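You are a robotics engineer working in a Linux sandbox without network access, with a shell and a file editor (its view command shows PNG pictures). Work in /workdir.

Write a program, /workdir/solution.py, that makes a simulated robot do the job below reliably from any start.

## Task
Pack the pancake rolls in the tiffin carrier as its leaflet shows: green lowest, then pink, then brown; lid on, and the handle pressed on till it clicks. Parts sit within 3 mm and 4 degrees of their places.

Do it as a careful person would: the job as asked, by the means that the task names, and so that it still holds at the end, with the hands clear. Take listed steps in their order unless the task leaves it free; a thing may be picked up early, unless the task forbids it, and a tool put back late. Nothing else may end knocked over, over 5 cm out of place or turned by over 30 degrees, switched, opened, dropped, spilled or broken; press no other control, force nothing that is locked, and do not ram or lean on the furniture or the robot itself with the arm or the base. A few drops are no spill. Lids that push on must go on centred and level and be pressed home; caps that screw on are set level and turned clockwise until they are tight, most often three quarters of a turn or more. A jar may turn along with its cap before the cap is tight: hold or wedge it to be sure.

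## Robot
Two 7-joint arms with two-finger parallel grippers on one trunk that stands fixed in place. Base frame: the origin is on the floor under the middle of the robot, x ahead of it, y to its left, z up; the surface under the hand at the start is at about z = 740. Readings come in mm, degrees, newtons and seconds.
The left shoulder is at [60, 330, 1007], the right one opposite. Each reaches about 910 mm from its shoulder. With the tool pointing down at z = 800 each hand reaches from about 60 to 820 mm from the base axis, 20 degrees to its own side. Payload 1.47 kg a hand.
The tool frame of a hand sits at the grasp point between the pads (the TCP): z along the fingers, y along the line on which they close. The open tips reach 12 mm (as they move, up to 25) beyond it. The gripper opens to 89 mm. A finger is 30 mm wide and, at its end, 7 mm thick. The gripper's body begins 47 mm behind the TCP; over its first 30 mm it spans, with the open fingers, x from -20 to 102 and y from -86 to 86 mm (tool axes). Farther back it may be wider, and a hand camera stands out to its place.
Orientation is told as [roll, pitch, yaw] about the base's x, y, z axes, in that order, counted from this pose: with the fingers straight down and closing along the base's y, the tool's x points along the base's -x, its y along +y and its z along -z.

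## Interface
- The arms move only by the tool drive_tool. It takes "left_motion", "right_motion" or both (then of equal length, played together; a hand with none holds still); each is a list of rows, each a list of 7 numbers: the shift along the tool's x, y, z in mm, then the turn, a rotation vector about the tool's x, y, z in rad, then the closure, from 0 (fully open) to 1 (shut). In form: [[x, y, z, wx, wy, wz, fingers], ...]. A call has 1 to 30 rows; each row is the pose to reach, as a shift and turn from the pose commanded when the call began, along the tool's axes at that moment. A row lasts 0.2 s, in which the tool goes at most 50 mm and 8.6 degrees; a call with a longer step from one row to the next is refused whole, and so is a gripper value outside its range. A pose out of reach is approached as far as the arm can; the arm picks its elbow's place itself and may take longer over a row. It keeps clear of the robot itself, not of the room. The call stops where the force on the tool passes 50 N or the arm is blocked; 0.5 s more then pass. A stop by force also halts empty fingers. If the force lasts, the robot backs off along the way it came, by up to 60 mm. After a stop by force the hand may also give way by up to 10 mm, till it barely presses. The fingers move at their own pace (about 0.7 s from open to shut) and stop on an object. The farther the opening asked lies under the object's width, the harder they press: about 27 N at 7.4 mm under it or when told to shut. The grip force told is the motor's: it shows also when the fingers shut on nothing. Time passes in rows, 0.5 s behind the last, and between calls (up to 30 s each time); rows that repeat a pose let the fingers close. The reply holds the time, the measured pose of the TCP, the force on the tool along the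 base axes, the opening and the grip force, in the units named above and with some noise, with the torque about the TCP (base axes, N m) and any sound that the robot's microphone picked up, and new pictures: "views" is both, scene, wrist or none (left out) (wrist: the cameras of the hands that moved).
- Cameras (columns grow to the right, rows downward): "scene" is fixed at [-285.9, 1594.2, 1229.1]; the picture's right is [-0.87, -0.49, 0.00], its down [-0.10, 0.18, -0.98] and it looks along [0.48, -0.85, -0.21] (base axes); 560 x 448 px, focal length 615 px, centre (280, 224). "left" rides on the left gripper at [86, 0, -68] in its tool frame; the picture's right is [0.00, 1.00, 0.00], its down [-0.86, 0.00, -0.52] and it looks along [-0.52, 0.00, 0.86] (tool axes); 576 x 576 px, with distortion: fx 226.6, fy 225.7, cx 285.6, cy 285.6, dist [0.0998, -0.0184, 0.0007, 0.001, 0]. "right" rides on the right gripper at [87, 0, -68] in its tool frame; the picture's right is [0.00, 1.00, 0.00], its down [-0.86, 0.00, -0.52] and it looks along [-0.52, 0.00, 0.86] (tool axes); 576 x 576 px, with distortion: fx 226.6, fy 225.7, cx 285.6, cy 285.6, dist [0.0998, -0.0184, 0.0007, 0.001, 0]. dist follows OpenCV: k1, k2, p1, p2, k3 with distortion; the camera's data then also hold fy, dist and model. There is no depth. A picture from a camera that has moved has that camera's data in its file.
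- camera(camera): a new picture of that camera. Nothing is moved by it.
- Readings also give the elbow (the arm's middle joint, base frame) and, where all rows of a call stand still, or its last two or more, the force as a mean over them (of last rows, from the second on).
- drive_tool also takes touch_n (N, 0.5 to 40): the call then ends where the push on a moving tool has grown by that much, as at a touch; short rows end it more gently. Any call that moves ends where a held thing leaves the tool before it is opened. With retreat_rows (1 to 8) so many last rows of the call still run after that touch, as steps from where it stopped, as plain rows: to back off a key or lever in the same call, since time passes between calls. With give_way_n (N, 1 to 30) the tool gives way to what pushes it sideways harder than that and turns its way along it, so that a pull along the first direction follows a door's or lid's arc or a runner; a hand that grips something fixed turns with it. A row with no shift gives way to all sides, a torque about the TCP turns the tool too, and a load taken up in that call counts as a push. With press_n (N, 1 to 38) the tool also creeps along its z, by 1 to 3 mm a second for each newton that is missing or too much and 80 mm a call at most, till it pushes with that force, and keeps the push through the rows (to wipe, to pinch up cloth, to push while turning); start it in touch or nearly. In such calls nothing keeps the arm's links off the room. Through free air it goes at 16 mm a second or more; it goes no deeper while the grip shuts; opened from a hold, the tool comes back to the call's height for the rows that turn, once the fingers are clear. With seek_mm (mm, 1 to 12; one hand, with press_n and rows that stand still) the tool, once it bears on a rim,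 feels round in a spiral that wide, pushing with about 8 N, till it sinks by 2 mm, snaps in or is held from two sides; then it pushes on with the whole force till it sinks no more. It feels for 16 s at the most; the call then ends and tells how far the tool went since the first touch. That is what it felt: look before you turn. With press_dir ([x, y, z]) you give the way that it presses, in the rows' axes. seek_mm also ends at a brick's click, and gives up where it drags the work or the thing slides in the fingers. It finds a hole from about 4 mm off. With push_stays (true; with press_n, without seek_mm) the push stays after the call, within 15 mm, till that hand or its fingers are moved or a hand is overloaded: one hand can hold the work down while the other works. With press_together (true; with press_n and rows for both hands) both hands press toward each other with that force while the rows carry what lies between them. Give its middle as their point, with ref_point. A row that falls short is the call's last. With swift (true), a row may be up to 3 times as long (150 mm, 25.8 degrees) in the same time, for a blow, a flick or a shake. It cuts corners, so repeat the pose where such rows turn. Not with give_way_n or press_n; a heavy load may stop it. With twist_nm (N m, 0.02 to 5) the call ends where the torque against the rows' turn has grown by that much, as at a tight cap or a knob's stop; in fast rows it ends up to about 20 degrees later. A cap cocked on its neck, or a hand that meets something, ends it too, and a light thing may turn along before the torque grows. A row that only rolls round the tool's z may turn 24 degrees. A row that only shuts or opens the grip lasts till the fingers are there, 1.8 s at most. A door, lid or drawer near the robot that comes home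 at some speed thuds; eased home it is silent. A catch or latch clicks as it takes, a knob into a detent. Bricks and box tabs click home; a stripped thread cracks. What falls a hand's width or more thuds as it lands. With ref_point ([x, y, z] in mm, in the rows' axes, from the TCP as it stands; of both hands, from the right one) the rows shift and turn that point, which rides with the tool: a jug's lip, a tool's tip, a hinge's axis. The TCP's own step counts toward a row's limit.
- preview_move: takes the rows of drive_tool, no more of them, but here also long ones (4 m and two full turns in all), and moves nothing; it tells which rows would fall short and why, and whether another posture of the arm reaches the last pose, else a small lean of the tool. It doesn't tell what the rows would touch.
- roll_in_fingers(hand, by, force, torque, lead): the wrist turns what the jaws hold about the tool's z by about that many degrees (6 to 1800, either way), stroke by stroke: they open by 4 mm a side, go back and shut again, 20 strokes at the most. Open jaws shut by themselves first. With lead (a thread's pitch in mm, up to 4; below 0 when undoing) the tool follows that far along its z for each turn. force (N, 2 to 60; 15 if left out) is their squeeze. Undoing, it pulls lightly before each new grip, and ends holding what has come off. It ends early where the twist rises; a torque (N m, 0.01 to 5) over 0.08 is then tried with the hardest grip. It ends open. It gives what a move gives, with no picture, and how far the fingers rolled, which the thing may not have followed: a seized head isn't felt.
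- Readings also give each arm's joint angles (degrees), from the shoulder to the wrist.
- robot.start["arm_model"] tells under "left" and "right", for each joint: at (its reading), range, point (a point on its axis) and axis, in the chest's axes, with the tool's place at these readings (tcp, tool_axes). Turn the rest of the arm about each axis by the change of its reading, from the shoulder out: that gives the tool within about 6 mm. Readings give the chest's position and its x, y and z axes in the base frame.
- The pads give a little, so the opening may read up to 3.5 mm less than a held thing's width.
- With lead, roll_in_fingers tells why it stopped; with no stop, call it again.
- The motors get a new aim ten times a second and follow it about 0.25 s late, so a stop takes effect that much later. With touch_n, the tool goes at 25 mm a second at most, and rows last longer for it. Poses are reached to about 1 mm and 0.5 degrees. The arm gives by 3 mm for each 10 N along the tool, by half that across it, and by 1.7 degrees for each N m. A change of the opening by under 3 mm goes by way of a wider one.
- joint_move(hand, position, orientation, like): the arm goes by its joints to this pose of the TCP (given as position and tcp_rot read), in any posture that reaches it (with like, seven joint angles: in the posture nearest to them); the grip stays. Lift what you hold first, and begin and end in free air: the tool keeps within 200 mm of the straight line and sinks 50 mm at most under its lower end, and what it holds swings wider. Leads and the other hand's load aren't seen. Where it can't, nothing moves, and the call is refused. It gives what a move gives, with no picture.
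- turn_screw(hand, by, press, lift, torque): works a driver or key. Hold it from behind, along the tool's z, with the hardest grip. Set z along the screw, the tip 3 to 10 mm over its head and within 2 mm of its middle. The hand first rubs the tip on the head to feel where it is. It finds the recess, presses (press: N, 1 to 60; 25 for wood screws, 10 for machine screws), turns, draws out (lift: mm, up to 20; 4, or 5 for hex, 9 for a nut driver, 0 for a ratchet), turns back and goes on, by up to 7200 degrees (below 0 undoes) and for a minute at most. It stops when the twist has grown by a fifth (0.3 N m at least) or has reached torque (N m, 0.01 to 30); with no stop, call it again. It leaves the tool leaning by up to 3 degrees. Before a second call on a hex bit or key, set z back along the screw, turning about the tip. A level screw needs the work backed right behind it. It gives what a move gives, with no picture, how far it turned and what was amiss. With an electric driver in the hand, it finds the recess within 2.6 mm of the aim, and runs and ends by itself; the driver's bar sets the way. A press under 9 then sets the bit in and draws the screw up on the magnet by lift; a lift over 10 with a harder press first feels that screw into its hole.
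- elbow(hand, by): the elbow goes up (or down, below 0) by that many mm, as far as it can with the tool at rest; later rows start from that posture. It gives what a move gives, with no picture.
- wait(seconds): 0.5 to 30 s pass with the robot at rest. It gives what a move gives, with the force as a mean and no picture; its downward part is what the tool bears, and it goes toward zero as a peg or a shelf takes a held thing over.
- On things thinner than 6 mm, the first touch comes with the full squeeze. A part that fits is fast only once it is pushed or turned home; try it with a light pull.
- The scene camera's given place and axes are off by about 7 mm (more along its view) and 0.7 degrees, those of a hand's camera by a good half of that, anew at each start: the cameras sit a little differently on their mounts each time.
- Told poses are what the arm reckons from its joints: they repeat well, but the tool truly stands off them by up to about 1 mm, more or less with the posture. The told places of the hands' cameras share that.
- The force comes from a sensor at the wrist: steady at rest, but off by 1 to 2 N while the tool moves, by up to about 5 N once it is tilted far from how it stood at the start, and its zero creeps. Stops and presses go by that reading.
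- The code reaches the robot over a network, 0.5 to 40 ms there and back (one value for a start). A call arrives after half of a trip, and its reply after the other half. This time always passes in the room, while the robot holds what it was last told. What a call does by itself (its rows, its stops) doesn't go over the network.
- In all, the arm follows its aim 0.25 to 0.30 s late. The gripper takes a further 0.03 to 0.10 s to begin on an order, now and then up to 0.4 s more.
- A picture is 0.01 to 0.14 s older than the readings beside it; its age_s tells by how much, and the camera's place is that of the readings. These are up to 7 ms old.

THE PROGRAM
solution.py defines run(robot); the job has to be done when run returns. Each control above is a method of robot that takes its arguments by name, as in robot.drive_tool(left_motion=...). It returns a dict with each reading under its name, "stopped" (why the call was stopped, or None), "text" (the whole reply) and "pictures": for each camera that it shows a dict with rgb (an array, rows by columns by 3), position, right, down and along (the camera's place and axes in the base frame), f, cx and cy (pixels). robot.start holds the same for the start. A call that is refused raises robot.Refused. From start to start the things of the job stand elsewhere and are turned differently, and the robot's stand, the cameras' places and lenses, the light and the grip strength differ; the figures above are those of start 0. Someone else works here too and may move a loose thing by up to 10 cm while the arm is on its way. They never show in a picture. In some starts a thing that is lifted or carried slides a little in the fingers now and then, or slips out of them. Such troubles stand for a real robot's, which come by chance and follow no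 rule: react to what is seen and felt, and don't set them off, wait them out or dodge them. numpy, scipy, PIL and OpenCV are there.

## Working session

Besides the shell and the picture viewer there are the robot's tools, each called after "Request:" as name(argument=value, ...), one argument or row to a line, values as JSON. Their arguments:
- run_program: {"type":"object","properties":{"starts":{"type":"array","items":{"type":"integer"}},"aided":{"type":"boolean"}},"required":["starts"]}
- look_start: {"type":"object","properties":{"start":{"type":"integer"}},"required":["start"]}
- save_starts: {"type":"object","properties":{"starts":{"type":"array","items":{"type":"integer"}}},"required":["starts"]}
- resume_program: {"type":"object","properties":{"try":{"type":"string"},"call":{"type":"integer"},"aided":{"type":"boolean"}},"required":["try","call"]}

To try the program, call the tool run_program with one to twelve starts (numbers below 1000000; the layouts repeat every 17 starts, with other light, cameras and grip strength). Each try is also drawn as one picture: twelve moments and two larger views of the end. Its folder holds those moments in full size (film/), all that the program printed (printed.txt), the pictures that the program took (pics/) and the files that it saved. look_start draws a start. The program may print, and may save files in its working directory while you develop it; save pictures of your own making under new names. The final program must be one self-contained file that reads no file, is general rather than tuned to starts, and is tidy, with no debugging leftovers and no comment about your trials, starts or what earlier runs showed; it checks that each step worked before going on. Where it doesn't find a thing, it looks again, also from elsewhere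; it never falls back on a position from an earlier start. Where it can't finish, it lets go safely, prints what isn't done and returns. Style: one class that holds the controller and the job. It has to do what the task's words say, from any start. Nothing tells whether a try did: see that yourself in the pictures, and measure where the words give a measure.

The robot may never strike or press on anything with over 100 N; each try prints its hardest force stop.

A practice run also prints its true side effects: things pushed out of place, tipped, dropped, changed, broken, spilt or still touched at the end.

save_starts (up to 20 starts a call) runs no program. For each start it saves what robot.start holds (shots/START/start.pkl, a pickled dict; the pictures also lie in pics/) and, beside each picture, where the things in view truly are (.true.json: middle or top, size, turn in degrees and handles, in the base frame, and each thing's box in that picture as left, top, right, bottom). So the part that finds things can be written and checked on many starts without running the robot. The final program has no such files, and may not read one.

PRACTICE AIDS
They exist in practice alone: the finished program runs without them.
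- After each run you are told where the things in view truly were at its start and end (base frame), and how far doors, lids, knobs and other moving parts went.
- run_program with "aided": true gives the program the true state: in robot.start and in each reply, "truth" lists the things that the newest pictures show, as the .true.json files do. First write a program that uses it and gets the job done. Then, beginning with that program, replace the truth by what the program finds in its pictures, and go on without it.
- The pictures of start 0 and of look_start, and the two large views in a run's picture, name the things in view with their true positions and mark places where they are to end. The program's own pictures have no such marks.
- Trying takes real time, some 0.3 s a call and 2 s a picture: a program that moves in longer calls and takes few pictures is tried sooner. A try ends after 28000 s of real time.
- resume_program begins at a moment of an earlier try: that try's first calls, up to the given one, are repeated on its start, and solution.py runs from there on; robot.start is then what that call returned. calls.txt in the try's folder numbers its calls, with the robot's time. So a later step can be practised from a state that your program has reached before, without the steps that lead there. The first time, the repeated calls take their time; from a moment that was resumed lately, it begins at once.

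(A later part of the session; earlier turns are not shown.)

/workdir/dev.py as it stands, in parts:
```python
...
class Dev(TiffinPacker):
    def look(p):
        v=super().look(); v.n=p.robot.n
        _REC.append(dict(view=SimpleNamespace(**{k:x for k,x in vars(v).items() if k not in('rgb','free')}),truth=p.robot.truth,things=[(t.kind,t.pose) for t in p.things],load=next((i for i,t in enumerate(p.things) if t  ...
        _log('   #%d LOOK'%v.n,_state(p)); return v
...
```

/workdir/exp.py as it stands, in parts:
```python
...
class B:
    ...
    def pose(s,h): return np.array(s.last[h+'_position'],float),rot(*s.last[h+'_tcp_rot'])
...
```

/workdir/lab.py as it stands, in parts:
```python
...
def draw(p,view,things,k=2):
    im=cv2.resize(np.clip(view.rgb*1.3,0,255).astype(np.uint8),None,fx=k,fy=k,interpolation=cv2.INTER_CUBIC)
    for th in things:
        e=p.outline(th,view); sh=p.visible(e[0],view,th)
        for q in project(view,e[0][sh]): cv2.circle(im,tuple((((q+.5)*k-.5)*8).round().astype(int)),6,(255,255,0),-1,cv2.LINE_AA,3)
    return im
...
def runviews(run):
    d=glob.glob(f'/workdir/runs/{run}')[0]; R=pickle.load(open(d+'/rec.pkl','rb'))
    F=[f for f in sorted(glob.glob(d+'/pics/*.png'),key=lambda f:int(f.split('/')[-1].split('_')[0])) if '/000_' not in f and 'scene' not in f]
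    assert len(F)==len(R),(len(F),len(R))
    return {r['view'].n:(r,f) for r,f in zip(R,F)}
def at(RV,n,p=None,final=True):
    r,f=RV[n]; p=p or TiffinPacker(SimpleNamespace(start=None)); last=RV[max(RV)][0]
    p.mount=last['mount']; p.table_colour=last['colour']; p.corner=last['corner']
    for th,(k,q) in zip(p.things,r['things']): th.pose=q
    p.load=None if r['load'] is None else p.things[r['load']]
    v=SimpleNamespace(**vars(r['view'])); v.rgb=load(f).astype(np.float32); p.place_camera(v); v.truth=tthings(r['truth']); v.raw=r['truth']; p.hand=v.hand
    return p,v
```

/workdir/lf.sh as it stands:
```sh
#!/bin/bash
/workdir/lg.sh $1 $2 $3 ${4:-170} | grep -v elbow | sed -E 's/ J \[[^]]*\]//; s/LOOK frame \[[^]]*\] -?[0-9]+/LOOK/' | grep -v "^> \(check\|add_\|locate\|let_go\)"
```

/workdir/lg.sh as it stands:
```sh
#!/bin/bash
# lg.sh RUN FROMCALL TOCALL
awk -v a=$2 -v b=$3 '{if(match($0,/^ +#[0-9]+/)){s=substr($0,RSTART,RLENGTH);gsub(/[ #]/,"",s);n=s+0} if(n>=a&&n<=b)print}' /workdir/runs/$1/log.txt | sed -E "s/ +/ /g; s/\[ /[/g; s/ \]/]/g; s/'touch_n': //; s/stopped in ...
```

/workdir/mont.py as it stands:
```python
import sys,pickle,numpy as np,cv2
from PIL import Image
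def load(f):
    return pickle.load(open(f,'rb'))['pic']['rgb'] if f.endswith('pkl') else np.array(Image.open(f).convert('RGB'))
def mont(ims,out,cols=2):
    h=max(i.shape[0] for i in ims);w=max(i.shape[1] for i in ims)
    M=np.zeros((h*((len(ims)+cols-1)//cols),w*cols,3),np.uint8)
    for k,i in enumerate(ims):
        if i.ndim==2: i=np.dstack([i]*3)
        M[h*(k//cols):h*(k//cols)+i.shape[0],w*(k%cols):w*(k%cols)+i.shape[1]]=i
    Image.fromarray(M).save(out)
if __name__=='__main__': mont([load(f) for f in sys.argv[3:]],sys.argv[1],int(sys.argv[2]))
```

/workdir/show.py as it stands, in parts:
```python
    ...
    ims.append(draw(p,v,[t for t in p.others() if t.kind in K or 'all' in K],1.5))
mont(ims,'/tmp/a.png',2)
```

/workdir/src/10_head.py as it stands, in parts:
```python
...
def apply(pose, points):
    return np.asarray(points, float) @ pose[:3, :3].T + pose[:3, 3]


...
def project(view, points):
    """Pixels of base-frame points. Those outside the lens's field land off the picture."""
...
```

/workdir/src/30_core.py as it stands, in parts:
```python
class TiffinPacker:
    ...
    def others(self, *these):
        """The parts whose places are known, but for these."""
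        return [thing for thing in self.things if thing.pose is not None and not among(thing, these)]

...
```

```bash
cd /workdir && ./lf.sh 024_start8 340 400 300 | grep -v "fit frame" | sed -E 's/gr\(.*ti\([^)]*\) (br.*)/\1/' | cut -c1-150; tail -1 runs/024_start8/log.txt
```

```text
 #341 t631 r 2 [464.7 51.7 968.4] [0.1 20.5 169.4] F [0.2 -0.8 -0.2] w 28.9 0.0 
 #342 LOOK br(40.8,4.6,851|1,0) br(-42.3,1.3,851|0,0) ti(-0.1,1.0,857|1,0)
 fit tin [342] sup 0.79 [550.4 71.5 835.6] -94.1 moved 0.3 0.2 err [0.4 0.4 1.1] yaw -0.1 tilt 0.2/0
 fit brown [342] sup 0.87 [553.8 113.1 851.7] -5.0 moved 0.7 0.2 err [-0.2 0.1 0.7] yaw -0.0 tilt 0.0/0
 misfit brown 0.22 [-41.8 0.3 16.1]
 fit brown [342] sup 0.92 [550.2 30.9 851.6] -3.6 moved 3.0 0.6 err [0.2 0.9 0.6] yaw 0.4 tilt 0.0/0
 misfit brown 1.04 [40.4 2.7 15.9]
> ease_roll brown 1 
 #343 t635 r 11 [357.7 -296.7 1034.5] [-0.3 3 178.3] F [0.1 0.1 -0.3] w 28.9 0.1 
 #344 t636 r 3 [340.5 -359.7 1047.1] [0.3 -0.1 179.6] F [0.5 -0.6 -0.1] w 28.9 0.2 
 #345 t639 l 12 [552.1 51.8 960.6] [15 0.2 176.5] F [0.5 -0.7 0.8] w 20.0 0.0 
 #346 t641 l 3 {3} [551.2 53.4 931.3] [15 0.1 176.4] F [0.2 -1 0.9] w 20.0 0.0 
 #347 LOOK br(40.8,4.6,851|1,0) br(-42.3,1.3,851|0,0) ti(-0.1,1.0,857|1,0)
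 #348 t644 l 12 {2} [551.4 41.2 891.8] [15.2 -0.3 176.4] F [0.5 -0.9 0.5] w 20.0 0.1 
 #349 t648 l 30 {1.2} [550.4 39.7 884.3] [15.2 -0.3 176.4] F [0.3 -0.6 1.2] w 20.0 0.0 ['TOUCH18']
 #350 t651 l 9 {4} [547.6 38.4 883.8] [15 0.1 175.9] F [0.7 -0.7 0.7] w 20.0 0.0 
 #351 t652 l 6 [551.1 52.6 931.1] [15 0.2 176.2] F [0.6 -1.1 0.8] w 20.0 0.0 
 #352 t654 l 4 [524.6 59.4 983.5] [15 0.2 176.4] F [0.7 -1 0.8] w 20.0 0.0 
 #353 LOOK br(40.8,4.6,851|1,0) br(-42.3,1.3,851|0,0) ti(-0.1,1.0,857|1,0)
 fit tin [353] sup 0.82 [549.6 69.9 835.6] -94.2 moved 1.8 0.1 err [-0.5 -1.2 1.1] yaw -0.2 tilt 0.1/0
 fit brown [353] sup 0.89 [552 111.9 851.7] -4.7 moved 2.1 0.4 err [-2 -1.1 0.7] yaw 0.3 tilt 0.0/0
 misfit brown 0.20 [-42.1 -0.6 16.1]
 fit brown [353] sup 0.84 [548.5 28.2 851.7] -4.8 moved 3.2 1.2 err [-1.5 -1.8 0.7] yaw -0.8 tilt 0.0/0
 misfit brown 0.68 [41.6 2 16.1]
> pick_up brown right [651.1 -243 777.8 -15.4 0 10]
 #354 t657 l 12 [340.1 360 1048.8] [-0.1 -0.2 179.8] F [0.5 -0.9 0.9] w 20.0 0.1 
 #355 t659 r 5 [490.8 -299.3 1003] [0.3 5 172.4] F [0 -0.7 0.6] w 35.6 0.1 
 #357 t662 r 6 [641.4 -239.6 959.2] [-0.2 9.6 164.8] F [0.5 -0.4 -0.6] w 35.6 0.1 
 #358 t667 r 6 {3} [641.1 -240.9 836.4] [0 10.2 164.3] F [0.1 -1 -0.2] w 35.6 0.0 
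 #359 LOOK br(40.8,4.6,851|1,0) br(-42.3,1.3,851|0,0) ti(-0.1,1.0,857|1,0)
 fit brown [359] sup 0.94 [653.5 -244.2 755.9] -15.5 moved 1.4 0.1 err [-0.5 0.8 -0.1] yaw -0.5 tilt 0.0/0
 #360 t671 r 14 {3} [650.1 -242.8 777.4] [0 10.1 164.7] F [0.1 -0.8 0] w 35.6 0.0 
 #361 t672 r 2 [650.1 -242.9 777.6] [0 10.1 164.7] F [0.2 -0.7 0.6] w 25.1 1.4 
 #362 t674 r 6 [649.6 -243.2 828.2] [0 10.1 164.3] F [0.2 -0.8 -0.6] w 25.1 1.2 
> lay_roll 0 
 #363 LOOK br(40.8,4.6,851|1,0) br(-42.3,1.3,851|0,0) ti(-0.1,1.0,857|1,0)
 fit brown [363] sup 0.78 [653.4 -244.3 806.4] -15.7 moved 0.1 1.2 err [0.4 -0.3 -0.6] yaw 0.3 tilt 1.1/0
 #364 t677 r 14 [440.6 19.5 979.3] [-0.2 30.6 174] F [0.4 -1.1 -0.8] w 25.1 1.4 
 #366 t680 r 3 [397.9 72.2 981.1] [-0.3 35.1 175.7] F [-0.2 -1.2 -0.6] w 25.1 0.8 
 #367 LOOK br(40.8,4.6,851|1,0) br(-42.3,1.3,851|0,0) ti(-0.1,1.0,857|1,0)
 fit tin [367] sup 0.80 [549.8 71.3 835.8] -94.1 moved 1.4 0.2 err [-0.3 0.3 1.3] yaw -0.1 tilt 0.1/0
 #368 t682 r 6 [545.9 71 966.8] [0 11.4 175.7] F [0.2 -0.9 -0.5] w 25.1 1.2 
 #369 t684 r 3 {3} [545.4 71.2 922.6] [0 11.4 175.7] F [0.2 -0.8 -0.3] w 25.1 0.7 
 #370 LOOK br(-0.1,1.0,901|1,1)
 #371 t685 r 1 [545.4 71.3 922.9] [0 11.4 175.7] F [0.4 -0.8 -0.5] w 25.1 1.2 
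 fit brown [370] sup 0.80 [550.4 70.9 901.2] -4.3 moved 0.6 2.1 err [0.4 -0.1 0.2] yaw -0.3 tilt 1.9/1
 fit tin [370, 367] sup 0.81 [550.6 71.4 835.3] -94.2 moved 1.0 0.2 err [0.5 0.3 0.8] yaw -0.2 tilt 0.2/0
 #372 t689 r 14 {2} [544.6 72.1 875.2] [0 13 176] F [-0.1 -0.7 -0.4] w 25.1 1.4 
 #373 t690 r 2 [544.6 72.2 875.2] [0 13 176] F [0.3 -0.8 -0.4] w 29.2 0.0 
 #374 t692 r 6 [535.3 72.8 913.7] [0 13 176] F [0.1 -0.7 -0.1] w 29.2 0.0 
 #375 t694 r 6 [463.2 45.2 969] [-0.1 19.9 176.2] F [-0.1 -0.8 -0.3] w 29.2 0.0 
 #376 LOOK br(40.8,4.6,851|1,0) br(-42.3,1.3,851|0,0) br(-1.1,0.9,851|1,0) ti(-0.1,1.0,857|1,0)
 fit tin [376] sup 0.77 [550.5 71.3 835.6] -94.1 moved 0.4 0.2 err [0.5 0.3 1.1] yaw -0.1 tilt 0.1/0
 fit brown [376] sup 0.84 [553.8 112.9 851.9] -5.1 moved 2.0 0.4 err [-0.2 -0.1 0.9] yaw -0.1 tilt 0.0/0
 misfit brown 0.25 [-41.8 0.3 16.2]
 fit brown [376] sup 0.91 [550 31 851.7] -4.2 moved 3.2 0.5 err [0 1 0.7] yaw -0.2 tilt 0.0/0
 misfit brown 1.00 [40.2 2.4 16.1]
 fit brown [376] sup 0.89 [550.4 72.3 851.4] -3.7 moved 0.9 0.5 err [0.4 0.3 0.4] yaw 0.3 tilt 0.0/0
 misfit brown 0.33 [-1 -0.2 15.8]
> ease_roll brown 1 
 #377 t696 r 3 [519.7 32.6 959.4] [0.2 24.9 175.6] F [-0.2 -0.9 0] w 20.0 0.1 
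 #378 t698 r 3 {3} [520.7 33.6 926.2] [-0.1 25.3 175.9] F [0 -0.8 -0.1] w 20.0 0.1 
 #379 LOOK br(40.8,4.6,851|1,0) br(-42.3,1.3,851|0,0) br(-1.1,0.9,851|1,0) ti(-0.1,1.0,857|1,0)
 #380 t701 r 11 {2} [536.6 31.9 889.9] [0.2 24.9 176] F [0 -1.1 -0.1] w 20.0 0.0 ['TOUCH11']
 #381 t702 r 5 [520.4 33.6 925.9] [-0.2 25.3 175.9] F [0.2 -1.1 0.1] w 20.0 0.1 
 #382 t704 r 4 [471.4 75.4 968.7] [-0.2 25.4 176] F [-0.3 -1.2 -0.2] w 20.0 0.1 
 #383 LOOK br(40.8,4.6,851|1,0) br(-42.3,1.3,851|0,0) br(-1.1,0.9,851|1,0) ti(-0.1,1.0,857|1,0)
 fit tin [383] sup 0.78 [550.5 71.5 835.9] -94.1 moved 0.3 0.1 err [0.5 0.5 1.4] yaw -0.1 tilt 0.1/0
 fit brown [383] sup 0.90 [553.9 113.2 852] -5.2 moved 0.3 0.1 err [-0.1 0.2 1] yaw -0.2 tilt 0.0/0
 misfit brown 0.27 [-41.8 0.5 16.1]
 fit brown [383] sup 0.87 [550 30.4 851.9] -4.3 moved 0.6 0.0 err [0 0.4 0.9] yaw -0.3 tilt 0.0/0
 misfit brown 0.89 [41 2.5 16]
 fit brown [383] sup 0.90 [550.5 72.7 851.4] -3.1 moved 0.4 0.6 err [0.5 0.7 0.4] yaw 0.9 tilt 0.0/0
 misfit brown 0.40 [-1.2 -0.1 15.5]
> ease_roll brown 1 
 #384 t707 r 12 [358.4 -297.5 1037.2] [-0.1 3.7 179.1] F [0.3 -0.5 0] w 20.0 0.0 
 #385 t708 r 3 [340.6 -360.6 1046.9] [0.1 -0.1 180] F [0.4 -0.6 0.1] w 20.0 0.0 
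 #386 t711 l 8 [493.8 134.9 984.6] [10.8 -0.1 176.9] F [-0.1 -0.9 0.3] w 20.0 0.0 
 #388 t713 l 4 [551.2 51 959.9] [14.9 -0.3 175.3] F [0.1 -0.9 0.5] w 20.0 0.1 
 #389 t715 l 3 {3} [551.5 51.8 931.9] [15.2 0.5 175.8] F [0.3 -1.1 0.8] w 20.0 0.1 
 #390 LOOK br(40.8,4.6,851|1,0) br(-42.3,1.3,851|0,0) br(-1.1,0.9,851|1,0) ti(-0.1,1.0,857|1,0)
 #391 t718 l 12 {2} [551.2 41 892.4] [15.1 0 175.9] F [0.4 -0.7 0.8] w 20.0 0.0 
 #392 t722 l 30 {1.2} [550.5 39.3 884.3] [15.1 0 175.9] F [0.6 -0.9 0.6] w 20.0 0.1 ['TOUCH20']
 #393 t725 l 8 {4} [547.7 38.1 883.3] [15.1 0 175.9] F [0.4 -0.9 0.8] w 20.0 0.1 
 #394 t727 l 7 [552.4 52.1 932.6] [15.1 0 175.9] F [0.1 -1.2 0.4] w 20.0 0.0 
 #395 t728 l 4 [523.3 59.4 983.7] [15.1 0 175.9] F [0.2 -0.8 0.3] w 20.0 0.0 
 #396 LOOK br(40.8,3.6,851|1,0) br(-42.3,1.3,851|0,0) br(-1.1,0.9,851|1,0) ti(-0.1,1.0,857|1,0)
 fit tin [396] sup 0.81 [549.3 70.1 836.1] -94.2 moved 1.9 0.1 err [-0.7 -1 1.6] yaw -0.2 tilt 0.1/0
 fit brown [396] sup 0.85 [551.8 112 852] -4.8 moved 2.4 0.4 err [-2.2 -1 1] yaw 0.2 tilt 0.0/0
 misfit brown 0.19 [-42 -0.6 15.9]
 fit brown [396] sup 0.89 [547.5 28.5 852.1] -4.5 moved 3.2 0.3 err [-1.5 -1.5 1.1] yaw -0.5 tilt 0.0/0
 misfit brown 0.42 [41.6 1.2 16]
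 fit brown [396] sup 0.92 [548.2 71.1 851.4] -4.0 moved 2.8 0.9 err [-1.8 -0.9 0.4] yaw 0.0 tilt 0.0/0
 misfit brown 0.50 [-0.9 -1.2 15.3]
> complete lid 
 #397 t730 l 2 [522 58.5 983.8] [15.1 0 175.9] F [0.5 -1 0.6] w 20.0 0.0 
 #398 LOOK br(40.8,3.6,851|1,0) br(-42.3,1.3,851|0,0) br(-1.1,0.9,851|1,0) ti(-0.1,1.0,857|1,0)
 fit tin [398] sup 0.82 [549.7 69.8 835.8] -94.1 moved 0.5 0.1 err [-0.4 -1.3 1.3] yaw -0.1 tilt 0.1/0
> pick_up lid left [713 454.1 791.1 59.2 -0 15.3]
 #399 t733 l 10 [662.6 352.4 964.7] [3.5 11.9 -134.6] F [0.5 -1.5 0.6] w 44.8 0.1 
END frame [549.0, 71.0] -95 ti(0.9,1.1,767|0,0) ti(-0.1,1.0,812|0,0) ti(-0.1,1.0,857|1,0) li(-0.1,1.0,891|0,0) ha(-0.0,0.0,936|1,0) [] calls 457 pics 24 t 826.9 cpu 13 elbow -265.1
```

```bash
cd /workdir && export OMP_NUM_THREADS=1 && cat > crop.py <<'E'
"""crop.py KINDS CENTREKIND run:n ... : zoomed crops round the top tin (or a kind), beliefs after the look."""
from lab import *
ims=[]; K=sys.argv[1].split(',')
for a in sys.argv[3:]:
    run,n=a.split(':'); RV=runviews(run); n=int(n); p,v=at(RV,n); N=sorted(RV)
    if N[-1]>n:
        for th,(k,q) in zip(p.things,RV[N[N.index(n)+1]][0]['things']):
            if th is not p.load: th.pose=q
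    c=max([t for t in p.others() if t.kind==sys.argv[2]],key=lambda t:t.pose[2,3])
    x,y=(project(v,apply(c.pose,[0,0,25]))*3).astype(int).clip(420,1728-420)
    ims.append(draw(p,v,[t for t in p.others() if t.kind in K],3)[y-420:y+420,x-420:x+420])
mont(ims,'/tmp/a.png',2)
E
python crop.py brown,tin tin 024_start8:353 024_start8:383
```

```text
Traceback (most recent call last):
  File "/workdir/crop.py", line 5, in <module>
    run,n=a.split(':'); RV=runviews(run); n=int(n); p,v=at(RV,n); N=sorted(RV)
                           ~~~~~~~~^^^^^
  File "/workdir/lab.py", line 60, in runviews
    assert len(F)==len(R),(len(F),len(R))
           ^^^^^^^^^^^^^^
AssertionError: (25, 24)
```

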